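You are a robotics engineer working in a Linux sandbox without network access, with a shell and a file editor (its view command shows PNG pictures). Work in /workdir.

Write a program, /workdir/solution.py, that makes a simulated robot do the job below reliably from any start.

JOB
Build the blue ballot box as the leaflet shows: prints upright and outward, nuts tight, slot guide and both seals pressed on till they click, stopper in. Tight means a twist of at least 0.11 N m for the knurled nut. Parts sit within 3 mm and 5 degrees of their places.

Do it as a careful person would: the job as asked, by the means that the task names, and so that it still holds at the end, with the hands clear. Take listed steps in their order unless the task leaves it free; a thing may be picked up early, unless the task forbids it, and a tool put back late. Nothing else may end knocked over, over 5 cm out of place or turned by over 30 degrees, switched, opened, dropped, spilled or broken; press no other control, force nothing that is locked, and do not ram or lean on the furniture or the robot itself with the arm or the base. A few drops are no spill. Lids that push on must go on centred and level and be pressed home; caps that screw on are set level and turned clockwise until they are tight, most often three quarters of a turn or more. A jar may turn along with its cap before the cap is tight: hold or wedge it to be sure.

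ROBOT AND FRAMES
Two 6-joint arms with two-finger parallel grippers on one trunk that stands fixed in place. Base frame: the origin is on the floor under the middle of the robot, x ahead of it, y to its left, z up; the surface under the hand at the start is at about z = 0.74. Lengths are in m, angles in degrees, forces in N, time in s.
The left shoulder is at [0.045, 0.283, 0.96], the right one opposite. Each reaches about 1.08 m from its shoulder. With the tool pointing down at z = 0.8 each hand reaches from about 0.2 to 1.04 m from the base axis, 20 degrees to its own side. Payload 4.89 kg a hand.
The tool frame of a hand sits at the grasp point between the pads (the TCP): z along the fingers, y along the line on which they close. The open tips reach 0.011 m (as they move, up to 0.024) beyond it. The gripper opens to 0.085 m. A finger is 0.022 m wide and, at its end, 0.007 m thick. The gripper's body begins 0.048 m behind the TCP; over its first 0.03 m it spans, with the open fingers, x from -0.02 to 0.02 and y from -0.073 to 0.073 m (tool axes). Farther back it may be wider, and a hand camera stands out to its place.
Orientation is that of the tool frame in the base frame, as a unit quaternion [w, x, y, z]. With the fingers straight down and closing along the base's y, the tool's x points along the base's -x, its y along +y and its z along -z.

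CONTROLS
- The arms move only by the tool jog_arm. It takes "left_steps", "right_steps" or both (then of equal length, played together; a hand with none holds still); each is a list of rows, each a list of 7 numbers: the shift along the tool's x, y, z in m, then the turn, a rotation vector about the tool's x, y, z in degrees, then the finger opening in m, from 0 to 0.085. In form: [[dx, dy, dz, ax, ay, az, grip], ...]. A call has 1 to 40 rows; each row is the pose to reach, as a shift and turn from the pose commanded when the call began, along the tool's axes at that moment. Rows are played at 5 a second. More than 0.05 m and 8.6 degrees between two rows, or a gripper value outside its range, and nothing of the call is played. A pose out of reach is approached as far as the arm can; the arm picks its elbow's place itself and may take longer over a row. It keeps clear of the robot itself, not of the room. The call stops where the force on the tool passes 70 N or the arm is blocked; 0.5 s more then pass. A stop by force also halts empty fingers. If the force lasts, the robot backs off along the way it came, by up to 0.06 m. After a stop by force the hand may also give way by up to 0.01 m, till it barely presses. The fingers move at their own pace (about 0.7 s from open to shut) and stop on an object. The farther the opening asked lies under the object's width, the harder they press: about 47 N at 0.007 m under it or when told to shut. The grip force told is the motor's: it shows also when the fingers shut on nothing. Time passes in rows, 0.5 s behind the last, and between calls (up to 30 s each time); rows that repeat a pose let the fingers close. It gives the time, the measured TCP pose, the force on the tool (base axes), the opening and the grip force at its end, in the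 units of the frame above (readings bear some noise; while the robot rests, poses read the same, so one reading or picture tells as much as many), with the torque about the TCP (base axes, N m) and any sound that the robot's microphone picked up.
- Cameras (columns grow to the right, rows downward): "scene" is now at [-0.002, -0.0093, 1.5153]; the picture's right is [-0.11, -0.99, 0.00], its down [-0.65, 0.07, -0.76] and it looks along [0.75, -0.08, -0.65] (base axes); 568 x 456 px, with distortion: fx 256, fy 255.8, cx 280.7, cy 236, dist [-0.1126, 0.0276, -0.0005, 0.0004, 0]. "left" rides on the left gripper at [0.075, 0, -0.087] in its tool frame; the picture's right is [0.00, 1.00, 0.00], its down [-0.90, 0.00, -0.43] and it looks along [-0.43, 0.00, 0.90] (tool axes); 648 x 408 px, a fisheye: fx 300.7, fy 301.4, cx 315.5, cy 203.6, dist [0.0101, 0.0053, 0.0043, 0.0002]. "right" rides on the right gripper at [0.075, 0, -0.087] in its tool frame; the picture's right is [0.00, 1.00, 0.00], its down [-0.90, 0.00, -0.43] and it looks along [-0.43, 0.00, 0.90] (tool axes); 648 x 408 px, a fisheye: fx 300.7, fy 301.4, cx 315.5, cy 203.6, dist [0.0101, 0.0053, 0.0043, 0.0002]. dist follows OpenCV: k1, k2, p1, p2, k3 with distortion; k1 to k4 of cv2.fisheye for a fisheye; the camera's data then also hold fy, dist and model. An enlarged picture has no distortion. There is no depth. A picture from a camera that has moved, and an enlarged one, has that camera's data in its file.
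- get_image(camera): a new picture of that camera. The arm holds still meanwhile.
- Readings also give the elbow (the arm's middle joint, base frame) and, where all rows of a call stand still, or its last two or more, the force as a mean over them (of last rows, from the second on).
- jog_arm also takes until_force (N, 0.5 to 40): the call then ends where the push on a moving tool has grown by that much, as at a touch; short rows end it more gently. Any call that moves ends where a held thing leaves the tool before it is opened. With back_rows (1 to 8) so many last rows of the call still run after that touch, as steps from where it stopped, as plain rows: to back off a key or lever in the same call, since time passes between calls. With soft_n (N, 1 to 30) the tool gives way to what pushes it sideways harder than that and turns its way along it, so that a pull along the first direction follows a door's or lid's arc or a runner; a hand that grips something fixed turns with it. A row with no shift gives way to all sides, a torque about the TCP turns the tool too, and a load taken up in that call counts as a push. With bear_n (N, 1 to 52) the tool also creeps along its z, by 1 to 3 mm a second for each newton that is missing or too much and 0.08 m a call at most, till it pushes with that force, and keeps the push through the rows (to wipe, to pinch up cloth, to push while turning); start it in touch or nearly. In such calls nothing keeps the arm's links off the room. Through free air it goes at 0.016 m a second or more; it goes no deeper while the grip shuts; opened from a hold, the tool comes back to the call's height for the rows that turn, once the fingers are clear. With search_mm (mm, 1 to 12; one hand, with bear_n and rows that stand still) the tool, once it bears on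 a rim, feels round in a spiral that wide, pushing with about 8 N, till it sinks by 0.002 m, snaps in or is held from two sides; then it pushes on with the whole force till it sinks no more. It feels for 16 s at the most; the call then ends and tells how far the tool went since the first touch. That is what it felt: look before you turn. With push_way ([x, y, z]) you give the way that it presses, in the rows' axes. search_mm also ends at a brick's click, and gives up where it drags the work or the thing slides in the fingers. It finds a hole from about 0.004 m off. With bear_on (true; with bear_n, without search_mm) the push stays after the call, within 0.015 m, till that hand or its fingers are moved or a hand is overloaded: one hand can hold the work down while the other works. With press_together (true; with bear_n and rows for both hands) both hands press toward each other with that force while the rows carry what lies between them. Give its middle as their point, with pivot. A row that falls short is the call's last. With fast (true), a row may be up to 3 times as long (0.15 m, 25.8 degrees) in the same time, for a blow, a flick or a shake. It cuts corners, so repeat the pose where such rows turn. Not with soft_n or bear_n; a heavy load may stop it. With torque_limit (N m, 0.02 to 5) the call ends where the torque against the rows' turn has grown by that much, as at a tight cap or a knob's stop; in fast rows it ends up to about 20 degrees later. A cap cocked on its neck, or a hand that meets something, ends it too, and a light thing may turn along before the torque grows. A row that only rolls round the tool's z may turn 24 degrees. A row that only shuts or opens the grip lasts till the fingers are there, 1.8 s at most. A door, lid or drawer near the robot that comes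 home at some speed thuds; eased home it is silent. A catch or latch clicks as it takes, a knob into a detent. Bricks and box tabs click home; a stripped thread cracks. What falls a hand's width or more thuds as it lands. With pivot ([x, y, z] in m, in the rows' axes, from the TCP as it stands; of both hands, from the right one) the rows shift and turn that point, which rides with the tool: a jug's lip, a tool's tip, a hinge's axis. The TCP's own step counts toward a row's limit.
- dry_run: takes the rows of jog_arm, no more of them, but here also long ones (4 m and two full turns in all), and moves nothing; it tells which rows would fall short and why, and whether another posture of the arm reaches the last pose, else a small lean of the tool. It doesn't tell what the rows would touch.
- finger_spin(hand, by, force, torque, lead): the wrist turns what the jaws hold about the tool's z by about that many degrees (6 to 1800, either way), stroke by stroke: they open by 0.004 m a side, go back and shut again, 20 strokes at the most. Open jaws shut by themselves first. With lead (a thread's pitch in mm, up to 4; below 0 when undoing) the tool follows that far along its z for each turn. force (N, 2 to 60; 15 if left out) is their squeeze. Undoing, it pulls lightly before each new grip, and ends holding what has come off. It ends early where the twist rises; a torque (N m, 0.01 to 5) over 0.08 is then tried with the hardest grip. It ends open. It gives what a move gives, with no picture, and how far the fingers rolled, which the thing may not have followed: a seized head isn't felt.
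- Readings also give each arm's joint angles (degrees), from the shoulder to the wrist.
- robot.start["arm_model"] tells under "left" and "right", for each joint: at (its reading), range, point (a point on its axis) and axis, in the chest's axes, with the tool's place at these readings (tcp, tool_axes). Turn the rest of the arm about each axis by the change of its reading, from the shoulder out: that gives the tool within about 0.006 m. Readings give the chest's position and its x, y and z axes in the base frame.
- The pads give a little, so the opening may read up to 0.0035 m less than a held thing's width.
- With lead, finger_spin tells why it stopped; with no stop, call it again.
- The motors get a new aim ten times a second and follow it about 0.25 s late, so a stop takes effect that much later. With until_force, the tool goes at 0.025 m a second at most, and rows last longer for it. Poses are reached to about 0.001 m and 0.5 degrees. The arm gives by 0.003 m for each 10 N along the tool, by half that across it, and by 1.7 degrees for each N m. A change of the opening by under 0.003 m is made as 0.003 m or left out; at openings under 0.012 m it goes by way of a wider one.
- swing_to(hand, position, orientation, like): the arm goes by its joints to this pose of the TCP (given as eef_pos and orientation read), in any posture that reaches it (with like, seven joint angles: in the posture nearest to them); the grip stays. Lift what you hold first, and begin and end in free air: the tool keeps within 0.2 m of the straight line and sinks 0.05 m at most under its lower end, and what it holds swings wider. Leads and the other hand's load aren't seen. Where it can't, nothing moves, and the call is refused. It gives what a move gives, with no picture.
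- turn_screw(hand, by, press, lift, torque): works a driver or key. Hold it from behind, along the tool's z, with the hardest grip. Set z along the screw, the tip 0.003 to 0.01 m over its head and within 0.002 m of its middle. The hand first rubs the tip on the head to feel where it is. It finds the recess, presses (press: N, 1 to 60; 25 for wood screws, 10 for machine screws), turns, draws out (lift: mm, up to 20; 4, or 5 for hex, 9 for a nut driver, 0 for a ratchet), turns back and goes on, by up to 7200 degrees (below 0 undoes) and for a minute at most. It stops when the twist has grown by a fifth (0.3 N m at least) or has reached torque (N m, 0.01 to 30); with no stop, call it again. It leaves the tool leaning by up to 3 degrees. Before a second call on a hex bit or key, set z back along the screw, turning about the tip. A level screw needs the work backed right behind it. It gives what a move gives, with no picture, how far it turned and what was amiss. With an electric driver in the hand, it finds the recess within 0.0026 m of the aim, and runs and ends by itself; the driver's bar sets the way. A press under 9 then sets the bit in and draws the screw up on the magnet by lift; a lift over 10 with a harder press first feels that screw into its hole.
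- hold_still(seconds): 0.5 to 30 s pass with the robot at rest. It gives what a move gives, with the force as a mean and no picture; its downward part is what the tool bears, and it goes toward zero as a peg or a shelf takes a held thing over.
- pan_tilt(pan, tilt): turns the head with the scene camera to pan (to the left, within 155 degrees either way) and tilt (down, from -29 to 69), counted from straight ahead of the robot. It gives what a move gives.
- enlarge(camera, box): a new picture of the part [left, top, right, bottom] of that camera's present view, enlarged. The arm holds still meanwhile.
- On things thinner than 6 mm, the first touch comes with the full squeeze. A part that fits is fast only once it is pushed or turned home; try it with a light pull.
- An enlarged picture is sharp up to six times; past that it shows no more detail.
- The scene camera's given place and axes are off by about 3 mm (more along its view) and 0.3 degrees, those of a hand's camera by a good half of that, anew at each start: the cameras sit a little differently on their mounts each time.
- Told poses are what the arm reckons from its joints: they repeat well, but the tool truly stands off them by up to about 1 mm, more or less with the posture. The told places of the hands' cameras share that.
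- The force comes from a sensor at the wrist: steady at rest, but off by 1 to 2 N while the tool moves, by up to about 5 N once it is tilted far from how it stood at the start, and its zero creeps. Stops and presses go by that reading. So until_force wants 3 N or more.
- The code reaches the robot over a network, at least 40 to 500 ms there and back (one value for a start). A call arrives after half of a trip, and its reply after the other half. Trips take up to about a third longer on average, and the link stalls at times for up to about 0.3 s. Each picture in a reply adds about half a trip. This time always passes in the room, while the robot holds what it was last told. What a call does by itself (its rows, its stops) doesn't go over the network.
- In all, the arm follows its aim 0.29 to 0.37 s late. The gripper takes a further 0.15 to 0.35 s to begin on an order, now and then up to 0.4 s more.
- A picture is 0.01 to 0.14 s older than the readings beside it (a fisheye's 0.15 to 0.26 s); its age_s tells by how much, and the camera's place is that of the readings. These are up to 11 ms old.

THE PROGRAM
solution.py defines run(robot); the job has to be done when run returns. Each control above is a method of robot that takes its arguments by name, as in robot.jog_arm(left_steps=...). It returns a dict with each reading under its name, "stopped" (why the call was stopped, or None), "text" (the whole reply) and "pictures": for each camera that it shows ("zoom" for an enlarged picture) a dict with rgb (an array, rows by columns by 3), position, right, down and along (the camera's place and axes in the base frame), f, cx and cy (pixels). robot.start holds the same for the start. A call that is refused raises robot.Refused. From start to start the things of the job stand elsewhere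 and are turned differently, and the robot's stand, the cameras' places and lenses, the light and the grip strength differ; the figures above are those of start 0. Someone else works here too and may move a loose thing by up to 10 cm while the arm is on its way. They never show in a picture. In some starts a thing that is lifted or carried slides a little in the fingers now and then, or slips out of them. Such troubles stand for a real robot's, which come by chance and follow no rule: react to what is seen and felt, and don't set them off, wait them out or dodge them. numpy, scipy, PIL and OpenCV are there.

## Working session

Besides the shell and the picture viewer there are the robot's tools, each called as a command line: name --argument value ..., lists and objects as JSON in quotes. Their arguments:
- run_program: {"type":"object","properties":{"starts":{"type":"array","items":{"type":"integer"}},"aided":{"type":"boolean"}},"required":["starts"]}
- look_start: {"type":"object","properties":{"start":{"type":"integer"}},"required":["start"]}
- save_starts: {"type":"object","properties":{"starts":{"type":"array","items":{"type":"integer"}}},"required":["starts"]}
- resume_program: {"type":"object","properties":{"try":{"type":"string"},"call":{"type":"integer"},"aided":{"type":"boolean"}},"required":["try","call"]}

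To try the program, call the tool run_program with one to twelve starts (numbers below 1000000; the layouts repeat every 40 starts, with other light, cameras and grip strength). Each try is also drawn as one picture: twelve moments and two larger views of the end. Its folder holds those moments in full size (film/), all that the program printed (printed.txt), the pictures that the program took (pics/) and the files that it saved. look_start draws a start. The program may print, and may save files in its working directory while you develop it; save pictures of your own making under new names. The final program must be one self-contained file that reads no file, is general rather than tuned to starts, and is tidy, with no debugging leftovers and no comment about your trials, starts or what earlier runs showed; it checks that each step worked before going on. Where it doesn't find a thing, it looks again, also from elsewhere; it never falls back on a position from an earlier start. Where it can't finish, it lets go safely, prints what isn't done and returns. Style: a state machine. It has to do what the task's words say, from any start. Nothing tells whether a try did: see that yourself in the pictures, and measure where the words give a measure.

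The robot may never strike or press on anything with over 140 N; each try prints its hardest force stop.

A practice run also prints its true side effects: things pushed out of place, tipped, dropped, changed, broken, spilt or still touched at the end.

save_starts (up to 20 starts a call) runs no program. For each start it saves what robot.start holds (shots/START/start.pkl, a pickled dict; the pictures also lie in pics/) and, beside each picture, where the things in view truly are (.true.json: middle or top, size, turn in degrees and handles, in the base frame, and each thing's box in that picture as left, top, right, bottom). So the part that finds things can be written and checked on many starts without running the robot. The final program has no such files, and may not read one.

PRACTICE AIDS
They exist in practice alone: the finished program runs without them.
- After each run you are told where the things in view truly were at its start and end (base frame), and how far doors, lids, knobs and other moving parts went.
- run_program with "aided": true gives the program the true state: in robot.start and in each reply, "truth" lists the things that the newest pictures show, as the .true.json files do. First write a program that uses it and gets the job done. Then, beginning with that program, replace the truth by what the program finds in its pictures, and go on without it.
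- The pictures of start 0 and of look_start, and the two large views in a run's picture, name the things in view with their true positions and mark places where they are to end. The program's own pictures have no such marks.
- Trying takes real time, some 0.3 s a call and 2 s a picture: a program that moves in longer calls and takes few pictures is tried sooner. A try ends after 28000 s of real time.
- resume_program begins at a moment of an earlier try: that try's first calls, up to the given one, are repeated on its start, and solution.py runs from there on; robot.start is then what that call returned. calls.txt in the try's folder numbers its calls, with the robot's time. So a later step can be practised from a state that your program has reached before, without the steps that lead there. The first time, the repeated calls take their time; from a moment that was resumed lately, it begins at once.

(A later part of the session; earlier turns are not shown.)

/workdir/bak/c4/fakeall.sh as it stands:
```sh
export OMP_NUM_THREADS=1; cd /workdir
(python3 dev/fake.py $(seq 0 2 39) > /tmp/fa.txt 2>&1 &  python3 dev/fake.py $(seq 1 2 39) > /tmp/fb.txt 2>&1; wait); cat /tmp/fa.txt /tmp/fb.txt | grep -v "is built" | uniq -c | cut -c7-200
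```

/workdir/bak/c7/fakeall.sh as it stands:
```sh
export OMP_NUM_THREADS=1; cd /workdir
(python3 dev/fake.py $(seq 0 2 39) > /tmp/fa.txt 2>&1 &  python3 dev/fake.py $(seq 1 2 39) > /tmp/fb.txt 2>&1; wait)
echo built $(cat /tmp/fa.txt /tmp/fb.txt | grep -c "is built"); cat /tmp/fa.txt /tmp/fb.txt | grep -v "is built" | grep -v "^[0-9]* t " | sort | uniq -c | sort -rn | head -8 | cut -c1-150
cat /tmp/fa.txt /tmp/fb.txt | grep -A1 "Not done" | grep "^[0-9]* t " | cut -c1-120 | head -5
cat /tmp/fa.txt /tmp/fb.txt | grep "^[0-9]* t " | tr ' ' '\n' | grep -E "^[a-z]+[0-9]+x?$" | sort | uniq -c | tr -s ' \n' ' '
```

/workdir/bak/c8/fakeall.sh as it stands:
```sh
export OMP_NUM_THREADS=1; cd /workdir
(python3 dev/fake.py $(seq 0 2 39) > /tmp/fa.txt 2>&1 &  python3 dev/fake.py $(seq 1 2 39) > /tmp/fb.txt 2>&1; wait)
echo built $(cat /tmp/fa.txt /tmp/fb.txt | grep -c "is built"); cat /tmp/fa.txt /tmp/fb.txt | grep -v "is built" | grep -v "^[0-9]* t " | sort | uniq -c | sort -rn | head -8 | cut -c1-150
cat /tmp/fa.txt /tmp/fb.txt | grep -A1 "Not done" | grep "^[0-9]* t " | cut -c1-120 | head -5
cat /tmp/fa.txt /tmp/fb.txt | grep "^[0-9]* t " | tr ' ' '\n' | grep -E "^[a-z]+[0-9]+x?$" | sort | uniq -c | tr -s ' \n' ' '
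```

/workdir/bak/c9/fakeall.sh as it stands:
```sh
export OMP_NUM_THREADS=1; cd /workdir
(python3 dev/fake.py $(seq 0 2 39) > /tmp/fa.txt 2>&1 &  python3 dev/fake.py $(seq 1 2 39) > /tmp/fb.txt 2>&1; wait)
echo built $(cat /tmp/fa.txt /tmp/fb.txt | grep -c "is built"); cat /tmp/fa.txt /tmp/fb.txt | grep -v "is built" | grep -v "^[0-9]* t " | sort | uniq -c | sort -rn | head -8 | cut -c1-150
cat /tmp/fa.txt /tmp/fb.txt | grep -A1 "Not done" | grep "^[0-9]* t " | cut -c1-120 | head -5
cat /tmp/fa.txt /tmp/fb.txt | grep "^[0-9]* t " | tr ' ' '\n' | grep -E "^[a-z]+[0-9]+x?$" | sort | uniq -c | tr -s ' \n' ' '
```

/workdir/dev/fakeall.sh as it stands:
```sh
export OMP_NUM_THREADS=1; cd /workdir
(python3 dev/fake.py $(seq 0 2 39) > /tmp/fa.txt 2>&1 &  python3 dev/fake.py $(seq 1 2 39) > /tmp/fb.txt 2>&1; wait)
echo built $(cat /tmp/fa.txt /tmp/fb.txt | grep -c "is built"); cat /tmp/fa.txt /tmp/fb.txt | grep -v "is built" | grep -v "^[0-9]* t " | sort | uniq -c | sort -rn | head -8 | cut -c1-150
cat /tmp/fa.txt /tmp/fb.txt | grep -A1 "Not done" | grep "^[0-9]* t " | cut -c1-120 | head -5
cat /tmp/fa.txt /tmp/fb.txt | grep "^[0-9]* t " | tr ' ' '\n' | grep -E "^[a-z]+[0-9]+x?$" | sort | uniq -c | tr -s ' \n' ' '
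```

```bash
cd /workdir && cat dev/p8_skills.py | sed -n 1,300p
```

```text
# ---------------------------------------------------------------- looking

SPOTS = [(0.72, 0.22), (0.93, 0.22), (0.93, 0.04), (0.72, 0.04),
         (0.72, -0.62), (0.93, -0.62), (0.93, -0.38), (0.72, -0.38), (0.72, -0.15), (0.93, -0.15)]
HELD = np.array([1.2 * MM, 0.4 * MM, 1.2 * MM, 0.4, 1.3, 0.4])
IN_PLANE = np.array([1, 0, 1, 0, 1, 0])
PADS = at(z=0.014)
SUSPICIOUS, CONVINCING = 0.15, 0.22


def fit_near(view, shape, pose, spreads, screens):
    """The shape's pose within these spreads, or None; the farther off a pose is, the better it has to fit."""
    best, best_share = refine([view], shape, pose, spreads[0], screens, 4.0)
    for spread, enough, lead in zip(spreads, (0.95, 0.85, 0.6), (0.02, 0.08, 0.08)):
        if best_share < enough:
            seen, share = locate([view], shape, pose, spread, screens)
            if share > best_share + lead:
                best, best_share = seen, share
    return best if best_share > 0.48 else None


class Crew:
    """Both arms at the bench: moving about and looking at things."""

    def __init__(self, robot):
        self.robot = robot
        self.right, self.left = Arm(robot, "right"), Arm(robot, "left")
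        self.bench = Bench()

    def other(self, arm):
        return self.left if arm is self.right else self.right

    def obstacles(self, arm, *without, berth=BERTH):
        other = self.other(arm)
        return np.vstack([self.bench.boxes(arm.load, other.load, *without), other.space(other.pose, berth)])

    def go(self, arm, goal):
        stops = arm.route(goal, self.obstacles(arm)) or arm.route(goal, self.obstacles(arm, berth=0.0))
        if not stops:
            raise Trouble(f"the {arm.name} hand has no free way")
        arm.travel(stops)

    def park(self, arm):
        goal = at(0.45, 0.5 * arm.side, 1.05) @ DOWN
        if apart(arm.pose, goal) > 0.01:
            self.go(arm, goal)

    def view(self, arm, points):
        view, other = arm.view(points), self.other(arm)
        view.screens.append((hand_shape(other.gap), other.pose))
        return view

    def scan(self, spots, yaw=0.0):
        """A view of the table round each of these spots."""
        views = []
        for x, y in spots:
            arm, point = self.left if y > 0 else self.right, np.array([x, y, TABLE])
            self.park(self.other(arm))
            self.go(arm, arm.within_reach(arm.sighting(point, 0.42, yaw * arm.side, 60 * (x - 0.8))))
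            if arm.trust < 0.85 and arm.gap > WIDE - 3 * MM:
                arm.calibrate()
            views.append(self.view(arm, point + np.array([(0.15 * i, 0.17 * j, 0) for i, j in SIGNS])))
        return views

    def search(self, kind):
        """Looks all over for the base, the plate or the rack, the second time from the side."""
        for yaw in (0, -35):
            if not self.bench.all(kind):
                self.bench.survey(self.scan([(x + 0.001 * yaw, y + 0.002 * yaw) for x, y in SPOTS], yaw))
        if not self.bench.all(kind):
            raise Hopeless(f"no {kind} is to be seen")

    def close_looks(self, corners):
        """Views of the space within these corners from near by, from above and from two sides."""
        middle, screens = corners.mean(0), self.bench.screens()
        arm = self.left if middle[1] > 0 else self.right
        near = 0.17 + 0.7 * np.ptp(corners, axis=0).max()
        self.park(self.other(arm))
        arm.grip, obstacles, options, views = WIDE, self.obstacles(arm), [], []
        for extra, yaw, tilt in itertools.product((0, 0.08), range(-120, 121, 30), (-12, 10, 30)):
            T = arm.sighting(middle, near + extra, yaw, tilt)
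            eye = (T @ arm.mount)[:3, 3]
            cost = 0.3 * arm.strain([T], WIDE, obstacles) + 3 * extra
            if cost < 0.6:
                options.append((T, unit(eye - middle), cost + hidden(middle + 0.4 * (corners - middle), eye, screens).mean() * 2))
        while options and len(views) < 3:
            def worth(option):
                novelty = min((norm(option[1] - unit(view.eye - middle)) for view in views), default=option[1][2] ** 2)
                return novelty - option[2]
            self.go(arm, max(options, key=worth)[0])
            views.append(self.view(arm, corners))
        return views

    def inspect(self, kind, pose, hints=()):
        """Finds out from near by how such a thing lies that seems to be about there; gives it, or None."""
        shape = SHAPES[kind]
        views = self.close_looks(apply(pose, shape.corners + np.sign(shape.corners - shape.middle) * 8 * MM))
        pose, weight = self.bench.find_fallen(kind, views, [pose, *hints]) if views else (None, 0.0)
        return self.bench.add(kind, pose) if weight > CONVINCING else None

    def hunt(self, kind, near, hints=()):
        """Finds a part however it lies: round that place first, then all over the table."""
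        near = np.maximum(near, [self.bench.edge + 0.08, -1])
        spots = sorted(SPOTS, key=lambda spot: norm(spot - near))
        looks = [(near, yaw) for yaw in (0, -60, 35)] + [(spot, yaw) for yaw in (0, -50) for spot in spots]
        mirages = []
        for spot, yaw in looks:
            self.left.grip = self.right.grip = WIDE
            views = self.scan([spot], yaw)
            for _ in range(2):
                pose, weight = self.bench.find_fallen(kind, views, hints, mirages)
                if weight < SUSPICIOUS:
                    break
                if thing := self.inspect(kind, pose, [T for T in hints if apart(T, pose) < 0.05]):
                    return thing
                mirages.append(pose)
        raise Hopeless(f"no {kind} is to be seen")

    def look_again(self, thing):
        """Makes sure of how a part lies."""
        self.bench.things.remove(thing)
        return self.inspect(thing.kind, thing.pose) or self.hunt(thing.kind, thing.pose[:2, 3])

    def find_again(self, thing):
        """Finds a thing that wasn't at its place: moved along with its carrier, fallen back, or elsewhere."""
        root = self.bench.root(thing)
        if len(self.bench.with_riders(root)) > 1:
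            if self.bench.find_moved(root, self.scan([root.pose[:2, 3]])[0]) or self.bench.with_riders(thing)[1:]:
                return
        self.bench.things.remove(thing)
        if thing.kind in ("base", "rack"):
            return self.search(thing.kind)
        haunts = thing.haunts or [(thing.pose, thing.carrier)]
        found = self.hunt(thing.kind, thing.pose[:2, 3], [pose for pose, _ in haunts])
        for pose, carrier in haunts:
            if apart(pose, found.pose) < 5 * MM and lean_of(found.pose) < ASKEW and not thing.fitted:
                found.carrier = carrier
        self.bench.fence()

    def measure(self, arm, thing):
        """The thing's pose in a new picture; None if it isn't about where it was."""
        view = self.view(arm, apply(thing.pose, thing.shape.corners))
        return fit_near(view, thing.shape, thing.pose, [thing.spread(), thing.spread(4)], self.bench.screens(thing))

    def update(self, arm, thing):
        """Measures a thing anew, and makes sure that the plan for it still holds."""
        before, pose = thing.pose, self.measure(arm, thing)
        if pose is None:
            raise Trouble(f"the {thing.kind} isn't where it was", thing)
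        flat = thing.kind in SUPPORTS and lean_of(before) < 1.5
        self.bench.move(thing, levelled(pose, before[2, 3]) if flat else pose)
        if apart(before, pose) > 8 * MM:
            raise Trouble(f"the {thing.kind} has been moved")

    def look_over(self, thing):
        """Measures the base or the plate on it from above, with the right hand empty."""
        arm = self.right
        self.go(arm, arm.within_reach(arm.sighting(thing.pose[:3, 3] * [1, 1, 0] + UP * (TABLE + 0.12), 0.26, 10, 0)))
        self.update(arm, thing)

    def measure_load(self, arm, view, free=1.0):
        """Finds how the load lies in the fingers; free weights the ways in which it may have shifted."""
        thing, pads = arm.load, arm.pose @ PADS
        slip = IN_PLANE + [0, 0, 0, 2 * (thing.kind == "top"), 0, 0]
        spreads = [HELD * np.maximum(free * (1 + scale * slip), 0.01) for scale in (0, 2, 6)]
        seen = fit_near(view, thing.shape.moved(inv(PADS) @ arm.hold), pads, spreads, self.bench.screens(thing))
        if seen is None:
            raise Trouble(f"the {thing.kind} can't be made out in the fingers", thing)
        arm.hold = inv(arm.pose) @ seen @ inv(PADS) @ arm.hold
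        thing.pose = arm.pose @ arm.hold

    def own_look(self, arm):
        """Measures the load with its hand's camera, which sees a panel only edge on."""
        view = self.view(arm, apply(arm.load.pose, arm.load.shape.corners))
        self.measure_load(arm, view, 1 - IN_PLANE if arm.load.kind in PANELS else 1.0)

    def side_look(self, drop):
        """Measures the right hand's panel against the base with the left camera, from clear of its way down."""
        left, right, base = self.left, self.right, self.bench.one("base")
        panel = right.load
        obstacles = np.vstack([self.obstacles(left), right.space(at(z=-drop) @ right.pose)])
        poses = [left.sighting(panel.pose[:3, 3], distance, yaw, 45) for distance in (0.33, 0.4) for yaw in range(-110, 1, 10)]
        costs = [left.strain([T], left.gap, obstacles) - 30 * clearance(left.links(T), obstacles)
                 - 3 * abs(T[:3, 2] @ panel.pose[:3, 1]) for T in poses]
        if np.isinf(min(costs)):
            raise Trouble("the left hand can't get a look at the panel")
        self.go(left, poses[np.argmin(costs)])
        view = self.view(left, np.vstack([apply(thing.pose, thing.shape.corners) for thing in (panel, base)]))
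        frame = [base] + self.bench.all("post")
        seen = fit_near(view, joined(frame), base.pose, [RESTING * [0.5, 0.5, 1.7, 0.7, 0.7, 0.15]], self.bench.screens(*frame))
        if seen is not None:
            view.camera = base.pose @ inv(seen) @ view.camera
        self.measure_load(right, view, IN_PLANE)

    def rod_shift(self, arm, seat):
        """How far the seat's rod stands from where the plate puts it."""
        base = self.bench.one("base")
        shaft = Shape([rod(seat.corner, FLOOR + POST_HIGH + PLATE)])
        view = self.view(arm, apply(base.pose, shaft.corners))
        seen = fit_near(view, shaft, base.pose, [[0.7 * MM, 0.7 * MM, 0.2 * MM, 0.01, 0.01, 0.01]], self.bench.screens(base))
        return np.eye(4) if seen is None else at(*(seen - base.pose)[:2, 3])

    def confirm(self, arm, thing):
        """Sees that a part sits in its place, looking a second time from farther off if need be."""
        for yaw in (None, 20, -30):
            if yaw:
                self.go(arm, arm.within_reach(arm.sighting(apply(thing.pose, thing.shape.middle), 0.26, yaw, 15)))
            pose = self.measure(arm, thing)
            if pose is not None and apart(pose, thing.pose) < 3 * MM and lean_of(pose) < 4:
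                return pose
        raise Trouble(f"the {thing.kind} doesn't sit in its place", thing)


def tick_height(view, panel):
    """How far over the panel's middle the print's red tick shows, which is in its upper half; 0 if it doesn't show."""
    x, z = np.meshgrid(np.arange(-30, 31) * MM, np.arange(5, 105) * MM)
    red = sample(np.float32(tinted(view, "red")[0]), view.project(apply(panel.pose, np.dstack([x, 0 * x, z])))) > 0.5
    return z[red].mean() - panel.shape.middle[2] if red.sum() > 40 else 0.0


# ---------------------------------------------------------------- handling

PROBES = [(0, 0), (1.2, 0), (-1.2, 0), (0, 1.3), (0, -1.3), (1.2, 1.3), (-1.2, -1.3), (1.2, -1.3), (-1.2, 1.3)]
FLIP = site(z=PANEL_HIGH) @ rx(180)
NUT_PITCH, STROKE, TIGHT = 0.8 * MM, 320, 0.16


class Builder(Crew):
    """The hands' skills; each raises Trouble where it finds that it didn't work."""

    def stand_by(self, arm, thing, grip):
        """Brings the open fingers near a thing and measures it from there."""
        arm.grip = grip.width + grip.spare
        self.go(arm, thing.pose @ grip.pose @ at(z=-STAND_OFF))
        self.update(arm, thing)

    def pinch(self, arm, thing, grip):
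        """Moves in and shuts the fingers; at the base's low rim their tips go right down to its floor."""
        T = thing.pose @ grip.pose @ at(z=2 * MM * (thing.kind == "base"))
        near = T @ at(z=-0.025)
        arm.play(arm.line(arm.aim, near, 0.015) + arm.line(near, T, 0.005) + [T], until_force=6)
        if apart(arm.pose, T) > 4 * MM:
            raise Trouble(f"the fingers met something on the way to the {thing.kind}", thing)
        arm.fingers(0.0)
        thing.width, arm.hold = grip.width, inv(arm.pose) @ thing.pose

    def close_on(self, arm, thing, grip):
        self.pinch(arm, thing, grip)
        if not arm.grips(grip.width):
            raise Trouble(f"the fingers missed the {thing.kind}", thing)
        arm.hold[1, 3] = inv(grip.pose)[1, 3]

    def lift(self, arm, thing, grip):
        self.stand_by(arm, thing, grip)
        self.close_on(arm, thing, grip)
        arm.load, thing.haunts, thing.carrier = thing, self.bench.haunts(thing), None
        arm.shift(at(z=LIFTS[thing.kind]) @ arm.aim, 0.01)

    def pick(self, arm, things, ways):
        """Lifts the first of the things that the hand can carry along one of the ways; tells if there was one."""
        for thing in things:
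            obstacles = self.obstacles(arm, thing)
            if choice := best_grip(arm, thing, GRIPS[thing.kind], ways, obstacles, obstacles):
                self.lift(arm, thing, choice[0])
                return True
        return False

    def let_go(self, arm, spare=8 * MM):
        arm.load = None
        arm.fingers(min(WIDE, max(13 * MM, arm.gap + spare)))
        arm.shift(arm.within_reach(arm.aim @ at(z=-STAND_OFF)))

    def slide(self, arm, thing, goal):
        """Pinches a thing that carries others and slides it along the table."""
        self.park(self.other(arm))
        grip = sliding_grip(self.bench, arm, thing, goal)
        if not grip:
            raise Trouble(f"the {arm.name} hand can't get at the {thing.kind}")
        self.stand_by(arm, thing, grip)
        self.close_on(arm, thing, grip)
        origin = thing.pose @ thing.origin
        arm.play([T @ inv(arm.hold) for T in sliding(thing.pose, goal, 0.005)], until_force=25)
        self.bench.move(thing, levelled(arm.pose @ arm.hold, TABLE))
        thing.origin = inv(thing.pose) @ origin
        self.let_go(arm)
        self.update(arm, thing)
        if apart(thing.pose, goal) > 0.012:
            raise Trouble(f"the {thing.kind} didn't slide all the way")

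    def set_down(self, arm, pose, blind=False):
        """Lowers the load to that pose; blind, it is lowered by feel alone and the fingers open wider."""
        thing = arm.load
        self.go(arm, at(z=0.025) @ pose @ inv(arm.hold))
        if not blind:
            self.own_look(arm)
            arm.shift(at(z=6 * MM) @ pose @ inv(arm.hold))
        arm.sink(np.arange(1, 33 if blind else 11) * MM, 4)
        self.let_go(arm, 0.025 if blind else 8 * MM)
```

```bash
cd /workdir && cat dev/p8_skills.py | sed -n 300,570p
```

```text
        self.let_go(arm, 0.025 if blind else 8 * MM)
        thing.pose, thing.haunts = pose, []

    def put_aside(self, thing, avoid):
        """Sets a part on a free spot of the table, upright or a quarter turn nearer to that."""
        spots, turned_over = free_spots(self.bench, self.right, thing, avoid), lean_of(thing.pose) > 20
        for arm in (self.right, self.left):
            if choice := spots and righting(arm, thing, spots, self.bench.boxes(thing)):
                break
        else:
            raise Trouble(f"no hand can get at the {thing.kind}", thing)
        self.park(self.other(arm))
        self.lift(arm, thing, choice[0])
        self.set_down(arm, choice[1][-1])
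        if turned_over:
            self.look_again(thing)

    def put_away(self, arm, avoid=NOTHING, blind=False):
        """Sets whatever the hand holds on a free spot of the table; the plate goes back where it lay."""
        if thing := arm.load:
            if thing.kind == "top":
                return self.set_down(arm, thing.haunts[0][0], blind)
            attitude = rx(50) if thing.kind in PANELS else thing.pose if lean_of(thing.pose) > 20 else ry(0)
            way = easiest(arm, placings(thing, free_spots(self.bench, self.right, thing, avoid), attitude), self.obstacles(arm))
            if not way:
                raise Trouble(f"there is no free spot for the {thing.kind}")
            self.set_down(arm, way[-1], blind)

    def draw_back(self, arm):
        """Frees an empty hand along its fingers, and raises a full one."""
        if arm.load:
            arm.shift(arm.within_reach(at(z=np.clip(1.0 - arm.pose[2, 3], 0.02, 0.13)) @ arm.pose), 0.01)
        elif clearance(arm.body(arm.pose, arm.gap), self.bench.boxes()) < 0.03:
            self.let_go(arm)

    def tow(self, panel):
        """Drags a fallen panel toward the table's edge with two fingertips pressed on it."""
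        small = small_parts(self.bench)
        way = (towing_way(self.bench, self.left, panel, self.bench.boxes(panel))
               or towing_way(self.bench, self.left, panel, self.bench.boxes(panel, *small)))
        if not way:
            raise Trouble(f"the {panel.kind} panel is hemmed in", panel)
        lane = np.vstack([panel.shape.boxes(T @ resting(panel.shape, rx(90))) for T in way])
        if thing := next((thing for thing in small if clearance(lane, thing.boxes()) < 3 * MM), None):
            return self.put_aside(thing, np.vstack([lane, FINISHED.boxes(self.bench.one("base").pose)]))
        flat = abs(panel.pose[2, 1]) > 0.995
        gap, high = 0.04 * flat, apply(panel.pose, panel.shape.middle)[2] - TABLE + 2 * MM
        tips = [at(z=high + finger_tip(gap)) @ pointing(yaw) for yaw in range(0, 360, 30)]
        options = [(arm, [T @ tool for T in way[:count]]) for count in (len(way), 12, 6, 3)[not flat:]
                   for arm in (self.left, self.right) for tool in tips]
        costs = [arm.strain(poses, gap, self.bench.boxes(panel)) - len(poses) for arm, poses in options]
        if np.isinf(min(costs)):
            raise Trouble(f"no hand can get at the {panel.kind} panel", panel)
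        arm, poses = options[np.argmin(costs)]
        self.park(self.other(arm))
        arm.grip = gap
        self.go(arm, at(z=0.025) @ poses[0])
        arm.sink(np.arange(2, 40, 2) * MM, 4)
        arm.drag(poses, 7)
        arm.shift(at(z=0.05) @ arm.aim)
        panel.pose = at(*(arm.pose - poses[0])[:2, 3]) @ panel.pose
        self.look_again(panel)

    def take_up(self, kind):
        """The left hand takes a panel: a fallen one first, else one from the rack; tells if that stands upright."""
        left = self.left
        for _ in range(8):
            panel = next((panel for panel in self.bench.loose(kind) if not panel.carrier), None)
            if not panel:
                if self.pick(left, self.bench.loose(kind), [[]]):
                    return True
                break
            obstacles = self.bench.boxes(panel)
            if choice := best_grip(left, panel, edge_grips(panel), [[]], obstacles, obstacles):
                self.park(self.right)
                self.stand_by(left, panel, choice[0])
                self.pinch(left, panel, choice[0])
                left.shift(left.within_reach(at(z=0.09) @ left.aim), 0.006)
                left.load, left.hold, panel.haunts = panel, squared(left.hold), []
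                left.check_load()
                left.hold = left.hold @ rz(180 * (left.hold[2, 0] < 0))
                left.hold = left.hold @ FLIP if left.hold[2, 2] > 0 else left.hold
                return False
            self.tow(panel)
        raise Trouble(f"the left hand can't get at the {kind} panel")

    def present(self):
        """The left hand holds out its panel, and the right camera measures it; gives the view."""
        left, right = self.left, self.right
        pose = handover_pose(left, right, self.bench.edge, self.bench.boxes(left.load))
        self.go(right, right.sighting(apply(pose, left.load.shape.middle), 0.22, 105 + yaw_of(pose), 45))
        self.go(left, pose @ inv(left.hold))
        face = self.view(right, apply(left.load.pose, left.load.shape.corners))
        self.measure_load(left, face)
        tick = tick_height(face, left.load) if left.load.kind == "printed" else MM
        if angle_between(left.load.pose, pose) > 2:
            self.go(left, pose @ inv(left.hold))
        return tick

    def pass_panel(self, kind):
        """The left hand takes a panel and holds it out with its print upright; the right takes it by its top edge."""
        left, right = self.left, self.right
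        upright = bool(left.load) or self.take_up(kind)
        panel, grip = left.load, taking_over(kind)
        for _ in range(3):
            tick = self.present()
            if tick > 0 or tick == 0 and upright:
                break
            left.hold, upright = left.hold @ FLIP, tick < 0
        else:
            raise Trouble("the panel's print can't be made out")
        right.grip = 0.02
        self.go(right, panel.pose @ grip.pose @ at(z=-0.04))
        self.measure_load(left, self.view(right, apply(panel.pose, panel.shape.corners)), 2 * (1 - IN_PLANE))
        self.close_on(right, panel, grip)
        right.load, right.hold = panel, right.hold @ rz(180 * (tick == 0))
        self.let_go(left)
        self.go(left, at(0.6, 0.35, 1.05) @ pointing(-90, 40))

    def align(self, arm, seat):
        """Brings the load over its seat and measures both; gives the pose in which it will sit."""
        host, top = self.bench.one(seat.host), self.bench.one("top")
        poses = seat.poses(self.bench)
        costs = [way_strain(arm, seat.way(T), inv(arm.hold), arm.load.width, self.obstacles(arm)) for T in poses]
        local = inv(host.pose) @ poses[np.argmin(costs)]

        def over():
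            return at(z=seat.hover) @ host.pose @ local @ inv(arm.hold)

        arm.load.haunts.append((seat.way(host.pose @ local)[1], None))
        self.go(arm, over())
        if arm.load is not top:
            self.update(arm, top if top.fitted else host)
        for _ in range(3):
            if apart(over(), arm.pose) > 3 * MM or angle_between(over(), arm.pose) > 1.5:
                arm.shift(over())
            self.own_look(arm)
            if seat.kind in PANELS:
                self.side_look(seat.hover)
            if apart(over(), arm.pose) < 4 * MM and angle_between(over(), arm.pose) < 2:
                break
        return (np.eye(4) if seat.corner is None else self.rod_shift(arm, seat)) @ host.pose @ local

    def settle(self, arm, pose):
        """Moves the load's foot to that pose, making up for how the arm misses its aim."""
        aim = pose @ inv(arm.hold)
        for _ in range(5):
            arm.play(arm.line(arm.aim, aim, 0.005) + [aim])
            miss = (pose - arm.load.pose)[:3, 3]
            if norm(miss[:2]) < 0.55 * MM:
                break
            aim = at(*0.7 * miss) @ aim

    def insert(self, arm, seat, pose):
        """Feels the load into its opening, trying round the aim where it catches, and lowers it till it rests."""
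        def height():
            return (arm.load.pose - pose)[2, 3]

        for x, y in PROBES:
            self.settle(arm, pose @ site(x, y, 3) @ at(z=seat.entry))
            arm.sink(np.arange(1, 9 + 0.4 * seat.push) * 0.8 * MM, seat.push)
            if height() < seat.entry - 2.6 * MM:
                break
            arm.shift(at(z=4 * MM) @ arm.aim)
        else:
            raise Trouble(f"the {seat.kind} doesn't find its opening", arm.load if seat.kind in ROUND else None)
        for more in (2, 8, 16):
            near = max(MM, height() - seat.rest - 3 * MM)
            arm.sink([*np.arange(5 * MM, near, 5 * MM), *(near + np.arange(7) * MM)], seat.push + more)
            if height() < seat.rest + min(4 * MM, 0.3 * (seat.entry - seat.rest)):
                return
        raise Trouble(f"the {seat.kind} sticks on its way down")

    def fetch(self, seat):
        """Gets a part for that seat into the right hand."""
        arm = self.right
        if not self.bench.loose(seat.kind):
            self.hunt(seat.kind, np.array(SPOTS[-2]))
        if seat.kind in PANELS:
            return self.pass_panel(seat.kind)
        self.park(self.left)
        if seat.kind == "top":
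            self.look_over(self.bench.one("base"))
        for _ in range(5):
            things = sorted(self.bench.loose(seat.kind), key=lambda thing: norm(thing.pose[:3, 3] - arm.shoulder))
            askew = [thing for thing in things if lean_of(thing.pose) > 20 and thing.kind != "top"]
            if not askew and self.pick(arm, things, [seat.way(T) for T in seat.poses(self.bench)]):
                return
            if seat.kind == "top":
                break
            self.put_aside((askew or things)[0], FINISHED.boxes(self.bench.one("base").pose))
            self.park(self.left)
        raise Trouble(f"the right hand can't get at the {seat.kind}")

    def fit(self, seat):
        """Sets a part in its seat, unless one has dropped into it, and sees that it sits there."""
        arm = self.right
        thing = next((each for each in self.bench.loose(seat.kind) if seat.holds(self.bench, each)), None)
        if arm.load or not thing:
            if not arm.load:
                self.fetch(seat)
            thing, pose = arm.load, self.align(arm, seat)
            self.insert(arm, seat, pose)
            arm.load, thing.pose, thing.haunts = None, at(z=seat.rest) @ pose, []
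            self.let_go(arm)
        seen = self.confirm(arm, thing)
        if seat.kind in ("top", "guide", "nut"):
            thing.pose = levelled(seen, thing.pose[2, 3])
        thing.carrier, thing.fitted, thing.haunts, seat.part = self.bench.one(seat.host), True, [], thing

    def screw_down(self, seat):
        """Runs the nut down its rod in long strokes, then tries that it is tight."""
        arm, nut = self.right, seat.part
        plate = seat.poses(self.bench)[0][2, 3]

        def round_nut(back=0.0):
            return arm.tool((nut.pose @ GRIPS["nut"][0].pose)[:3, 3] + back * UP, -UP, arm.twist(arm.aim))

        arm.grip = 0.028
        self.go(arm, round_nut(0.035))
        arm.play(arm.line(arm.aim, round_nut(), 0.005), until_force=6)
        stopped = False
        for _ in range(16):
            arm.grip = 0.028
            arm.roll(arm.twist(arm.aim) - STROKE / 2)
            pose = self.measure(arm, nut)
            if pose is None:
                raise Trouble("the nut isn't between the fingers", nut)
            nut.pose = levelled(pose, pose[2, 3])
            if stopped and nut.pose[2, 3] < plate + 1.5 * MM:
                break
            if apart(arm.pose, round_nut()) > MM or lean_of(arm.aim @ DOWN) > 0.7:
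                arm.shift(round_nut())
            arm.grip = 0.017
            stopped = arm.roll(STROKE, NUT_PITCH * STROKE / 360, torque_limit=TIGHT + 0.04)
        else:
            raise Trouble("the nut doesn't run down")
        arm.roll(90)
        reply = arm.read(self.robot.finger_spin(hand=arm.name, by=360, lead=NUT_PITCH / MM, torque=TIGHT))
        arm.aim = arm.pose
        self.let_go(arm)
        if "rose to the torque" not in reply["text"]:
            raise Trouble("the nut isn't tight")

    def press_home(self, seat):
        """Presses on the part's top with the fingertips, harder each time, till it clicks; the stopper has no catch."""
        arm, thing = self.right, seat.part
        arm.grip = 0.013 if thing.kind == "guide" else 0.0
        tips = [T @ at(z=thing.shape.high[2]) @ DOWN @ at(z=-finger_tip(arm.grip)) for T in all_round(seat.symmetry, thing.pose)]
        touch = min(tips, key=lambda T: abs(arm.twist(T) - arm.twist(arm.aim)) + 360 * (abs(arm.twist(T)) > 172))
        arm.fingers(arm.grip)
        self.go(arm, at(z=0.025) @ touch)
        arm.sink([*np.arange(5, 21, 5) * MM, *np.arange(21, 31) * MM], 4)
        proud = (arm.pose - touch)[2, 3]
        if abs(proud) > 5 * MM:
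            raise Trouble(f"the fingertips missed the {thing.kind}", thing)
        if proud > 1.8 * MM and thing.kind == "guide":
            thing.pose, thing.fitted, seat.part = at(z=proud) @ thing.pose, False, None
            raise Trouble("the guide hangs over its slot")
        for force in (24, 38, 52):
            if not arm.clicked():
                arm.play([arm.aim] * 10, bear_n=force)
                arm.aim = arm.pose
        way = seat.poses(self.bench)[0][2, 3] - thing.pose[2, 3]
        home = (arm.pose - touch)[2, 3] < way + 1.5 * MM if thing.kind == "stopper" else arm.clicked()
        arm.shift(at(z=0.05) @ touch)
        if not home:
            raise Trouble(f"the {thing.kind} doesn't go home")
        thing.pose = at(z=way) @ thing.pose
```

```bash
cd /workdir && sh dev/fakeall.sh
```

```text
built 40
 1 guide30 2 nut15 20 nut20 12 nut30 8 post20 2 post30 1 printed50 8 rack15 6 seal20 3 seal30 1 stopper30 1 stopper45 4 top12 1 top20 1 top24 
```

```bash
cd /workdir && cat dev/p5_arm.py
```

```text
# ---------------------------------------------------------------- the arms

UPPER_ARM, FOREARM, WRIST_LINK, WRIST_SIDE, HAND_LONG = 0.425, 0.392, 0.1, 0.134, 0.242
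WIDE, BERTH = 0.085, 0.035
WRIST = Shape([block(38, 38, (-290, -190))])
TABLE_TOP = Shape([block((-2, 1000), 1500, (-300, 0))])


class Trouble(Exception):
    """A step didn't work out; missed is the thing that wasn't where it should be, if any."""

    def __init__(self, text, missed=None):
        super().__init__(text)
        self.missed = missed


class Hopeless(Trouble):
    """A trouble that no further try would mend."""


def rod_box(a, b, radius):
    along = unit(b - a)
    flat = unit(np.cross(UP, along))
    return np.concatenate([(a + b) / 2, [norm(b - a) / 2 + radius, radius, radius], along, flat, np.cross(along, flat)])


class Arm:
    """One arm with its gripper and camera."""

    def __init__(self, robot, name):
        self.robot, self.name = robot, name
        start = robot.start
        self.side = 1 if name == "left" else -1
        self.shoulder = np.add(start["chest position"], start["arm_model"][name]["point"][0])
        self.lens = start["pictures"][name]
        self.load, self.hold = None, None
        self.heard, self.table = [], TABLE_TOP.boxes(at(MAP_CORNER[0], 0, TABLE))
        self.read(start)
        self.aim = self.pose
        self.mount = inv(self.pose) @ camera_of(self.lens)
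        self.mount_error, self.trust = np.eye(4), 0.0
        self.grip = WIDE

    def read(self, reply):
        w, x, y, z = reply[self.name + "_orientation"]
        self.pose = at(*reply[self.name + "_eef_pos"])
        self.pose[:3, :3] = Rotation.from_quat([x, y, z, w]).as_matrix()
        self.gap = reply[self.name + "_finger_gap"]
        self.force = np.array(reply.get(self.name + "_mean force", reply[self.name + "_contact_force"]))
        self.heard += [line for line in reply.get("text", "").splitlines() if line.startswith("heard")]
        if self.load:
            self.load.pose = self.pose @ self.hold
        return reply

    def wrist(self, position, z):
        """The wrist's centre, the way of the link that leads to it, and the arm plane's normal."""
        centre = position - HAND_LONG * z
        x, y = (centre - self.shoulder)[:2]
        heading = np.arctan2(y, x) + self.side * np.arcsin(min(1.0, WRIST_SIDE / np.hypot(x, y)))
        normal = np.array([-np.sin(heading), np.cos(heading), 0.0])
        return centre, unit(np.cross(z, normal)), normal

    def twist(self, T):
        """The angle of the last joint at that pose."""
        link = self.wrist(T[:3, 3], T[:3, 2])[1]
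        return np.degrees(np.arctan2(-link @ T[:3, 1], -link @ T[:3, 0]))

    def tool(self, position, z, twist):
        link = self.wrist(position, z)[1]
        T = at(*position)
        T[:3, :3] = np.stack([-link, np.cross(link, z), z], 1)
        return T @ rz(-twist)

    def slack(self, T):
        """How much farther the arm could stretch at that pose."""
        centre, link, normal = self.wrist(T[:3, 3], T[:3, 2])
        return UPPER_ARM + FOREARM - norm(np.cross(centre - WRIST_LINK * link - self.shoulder, normal))

    def links(self, T):
        """Boxes round the upper arm, the forearm and the wrist at that pose."""
        centre, link, normal = self.wrist(T[:3, 3], T[:3, 2])
        knee = centre - WRIST_LINK * link
        inward = -self.side * WRIST_SIDE * normal
        end = knee - inward
        span = min(norm(end - self.shoulder), UPPER_ARM + FOREARM)
        way = unit(end - self.shoulder)
        along = (UPPER_ARM ** 2 - FOREARM ** 2 + span ** 2) / (2 * span)
        elbow = self.shoulder + along * way + np.sqrt(max(0.0, UPPER_ARM ** 2 - along ** 2)) * np.cross(way, normal)
        return np.array([rod_box(self.shoulder + inward, elbow + inward, 0.055), rod_box(elbow, end, 0.045),
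                         rod_box(end, knee, 0.05), rod_box(knee, centre, 0.05)])

    def body(self, T, gap):
        """Boxes round the arm's end, the hand and what it holds at that pose."""
        load = [self.load.shape.boxes(T @ self.hold)] if self.load else []
        return np.vstack([self.links(T), hand_shape(gap).boxes(T)] + load)

    def strain(self, poses, gap, obstacles):
        """How awkward these poses are for the hand; infinite where it can't take them."""
        slack = min(self.slack(T) for T in poses)
        twist = max(abs(self.twist(T)) for T in poses) if slack > 4 * MM else np.inf
        if twist > 172:
            return np.inf
        hand = [hand_shape(gap).boxes(T) for T in poses]
        fingers = np.vstack([boxes[:4] for boxes in hand])
        rest = np.vstack([boxes[4:] for boxes in hand] + [self.links(T) for T in poses])
        cost = twist / 400 + max(0, 1 - slack / 0.025)
        for boxes, least, ample in ((fingers, MM, 8 * MM), (rest, 5 * MM, 14 * MM)):
            room = clearance(boxes, obstacles)
            if room < least or clearance(boxes, self.table) < least:
                return np.inf
            cost += 2 * max(0, 1 - room / ample)
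        return cost

    def space(self, T, berth=BERTH):
        """Boxes that the other arm has to keep out of while this one is at that pose."""
        wrist = np.vstack([self.links(T), WRIST.boxes(T)])
        wrist[:, 3:6] += berth
        return np.vstack([wrist, self.body(T, self.gap)])

    def within_reach(self, T):
        """The pose, drawn toward the shoulder as far as the reach asks."""
        while self.slack(T) < 3 * MM:
            T = at(*unit((self.shoulder - T[:3, 3]) * [1, 1, 0]) * 4 * MM) @ T
        return T

    def line(self, a, b, step=0.04):
        """Poses from a to b along a straight line, with the last joint turning within its range."""
        ta, tb = self.twist(a), self.twist(b)
        for count in itertools.count(int(max(apart(a, b) / step, angle_between(a, b) / 8)) + 1):
            poses = [self.tool(a[:3, 3] + s * (b - a)[:3, 3], unit(a[:3, 2] + s * (b - a)[:3, 2]), ta + s * (tb - ta))
                     for s in np.arange(1, count + 1) / count]
            if count > 80 or max(map(angle_between, [a] + poses, poses)) < 8:
                return poses

    def play(self, poses, **options):
        """Moves through these poses; gives the last reply."""
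        for first in range(0, len(poses), 20):
            batch = poses[first:first + 20]
            steps = [inv(self.aim) @ T for T in batch]
            rows = [[*map(float, T[:3, 3]), *map(float, rotvec_of(T)), float(self.grip)] for T in steps]
            reply = self.read(self.robot.jog_arm(**{self.name + "_steps": rows}, **options))
            if "hand out of reach" in reply["text"]:
                self.aim = self.pose
                raise Trouble(f"the {self.name} hand can't get there")
            self.aim = self.pose if reply["stopped"] else batch[-1]
            if reply["stopped"]:
                break
        return reply

    def route(self, goal, obstacles):
        """The stops of the lowest free way to the goal: straight, or up, over and down; None if there is none."""
        gap, obstacles = self.gap if self.load else max(self.gap, self.grip), np.vstack([obstacles, self.table])

        def room(T):
            return clearance(self.body(T, gap), obstacles)

        def free(a, b, margin):
            return all(room(self.within_reach(T)) > margin for T in self.line(a, b, 0.025))

        start = self.aim
        if room(goal) < -2 * MM:
            return None
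        if free(start, goal, 12 * MM):
            return [goal]
        for height in np.arange(min(start[2, 3], goal[2, 3]), 1.2, 0.02):
            a, b = (self.within_reach(at(z=max(0.0, height - T[2, 3])) @ T) for T in (start, goal))
            if (min(room(a), room(b)) > 20 * MM and free(a, b, 20 * MM)
                    and all(free(T, up, min(room(T), 8 * MM) - 4 * MM) for T, up in ((start, a), (goal, b)))):
                return [a, b, goal]
        return None

    def travel(self, stops):
        path, last = [], self.aim
        for stop in stops:
            if apart(last, stop) > MM or angle_between(last, stop) > 0.5:
                path += [self.within_reach(T) for T in self.line(last, stop)] + [stop]
            last = stop
        self.arrive(path + [last])

    def shift(self, goal, step=0.02):
        """A short straight move in free air."""
        self.arrive(self.line(self.aim, goal, step) + [goal] * 2)

    def arrive(self, path):
        stopped = self.play(path)["stopped"]
        if not stopped and apart(self.pose, self.aim) > 2.5 * MM:
            self.aim = self.pose
            stopped = self.play(self.line(self.aim, path[-1]) + path[-1:])["stopped"]
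        self.check_load()
        if stopped or apart(self.pose, path[-1]) > 6 * MM:
            raise Trouble(f"the {self.name} hand was held up on its way")

    def fingers(self, grip):
        self.grip = grip
        self.play([self.aim] * 2)

    def grips(self, width):
        """Whether the fingers have stopped on something of about that width."""
        return max(0.5 * width, width - 4 * MM) < self.gap < width + 3 * MM

    def clicked(self):
        """Whether a catch was heard to take, and not to let go since."""
        sounds = [word for line in self.heard for word in line.replace(",", " ").split() if word in ("snap", "click", "pop")]
        return bool(sounds) and sounds[-1] != "pop"

    def check_load(self):
        if self.load and not self.grips(self.load.width):
            lost, self.load = self.load, None
            lost.haunts = [haunt for haunt in lost.haunts if norm((haunt[0] - lost.pose)[:2, 3]) < 0.1]
            raise Trouble(f"the {lost.kind} has left the fingers", lost)

    def sink(self, depths, force):
        """Goes straight down by these depths till it meets that force; tells if it did."""
        met = self.play([at(z=-depth) @ self.aim for depth in depths], until_force=force)["stopped"]
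        self.check_load()
        return bool(met)

    def drag(self, poses, force):
        """Moves through the places of these poses while the fingertips press down with that force."""
        for first in range(0, len(poses) - 1, 6):
            stops = [at(z=(self.aim - T)[2, 3]) @ T for T in poses[first:first + 7]]
            self.play([self.aim] * 3 + [T for a, b in zip(stops, stops[1:]) for T in self.line(a, b, 0.007)], bear_n=force)
            self.aim = self.pose

    def roll(self, angle, sinking=0.0, **options):
        """Turns the hand about its own axis; tells if it was stopped."""
        steps = np.linspace(0, 1, int(abs(angle) / 23) + 2)
        return bool(self.play([self.aim @ at(z=sinking * s) @ rz(angle * s) for s in steps], **options)["stopped"])

    def view(self, points, margin=12):
        """An enlarged picture of the region where these points lie."""
        local = apply(inv(self.pose @ self.mount), points)
        angle = np.arctan2(norm(local[:, :2]), local[:, 2])
        uv = unit(local[:, :2]) * angle[:, None] * self.lens["f"] + [self.lens["cx"], self.lens["cy"]]
        size = np.array(self.lens["rgb"].shape[1::-1])
        low, high = np.clip(uv.min(0) - margin, 0, size), np.clip(uv.max(0) + margin, 0, size)
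        half = np.clip((high - low).max() / 2, 54, size.min() / 2)
        middle = np.clip((low + high) / 2, half, size - half)
        box = [int(v) for v in (*(middle - half), *(middle + half))]
        picture = self.robot.enlarge(camera=self.name, box=box)["pictures"]["zoom"]
        view = View(picture, self.pose @ self.mount_error @ inv(self.pose) @ camera_of(picture))
        view.screens = [(hand_shape(self.gap), self.pose)]
        return view

    def sighting(self, point, distance, yaw, tilt):
        """The pose from which the camera has that point just above its fingers."""
        T = pointing(yaw, tilt)
        return at(*(point - apply(T @ self.mount @ rx(9), [0, 0, distance]))) @ T

    def calibrate(self):
        """Finds how the camera truly sits from where the open fingers show."""
        pads = Shape([], [apply(inv(self.mount), line) for line in pad_outlines(self.gap)])
        camera = self.pose @ self.mount
        view = self.view(apply(camera, pads.points))
        view.screens = []
        seen, share = locate([view], pads, camera, [2 * MM, 2 * MM, 3.5 * MM, 0.15, 0.15, 0.15], tries=8)
        if share > self.trust:
            self.mount_error, self.trust = self.mount @ inv(seen) @ self.pose @ self.mount_error, share
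```

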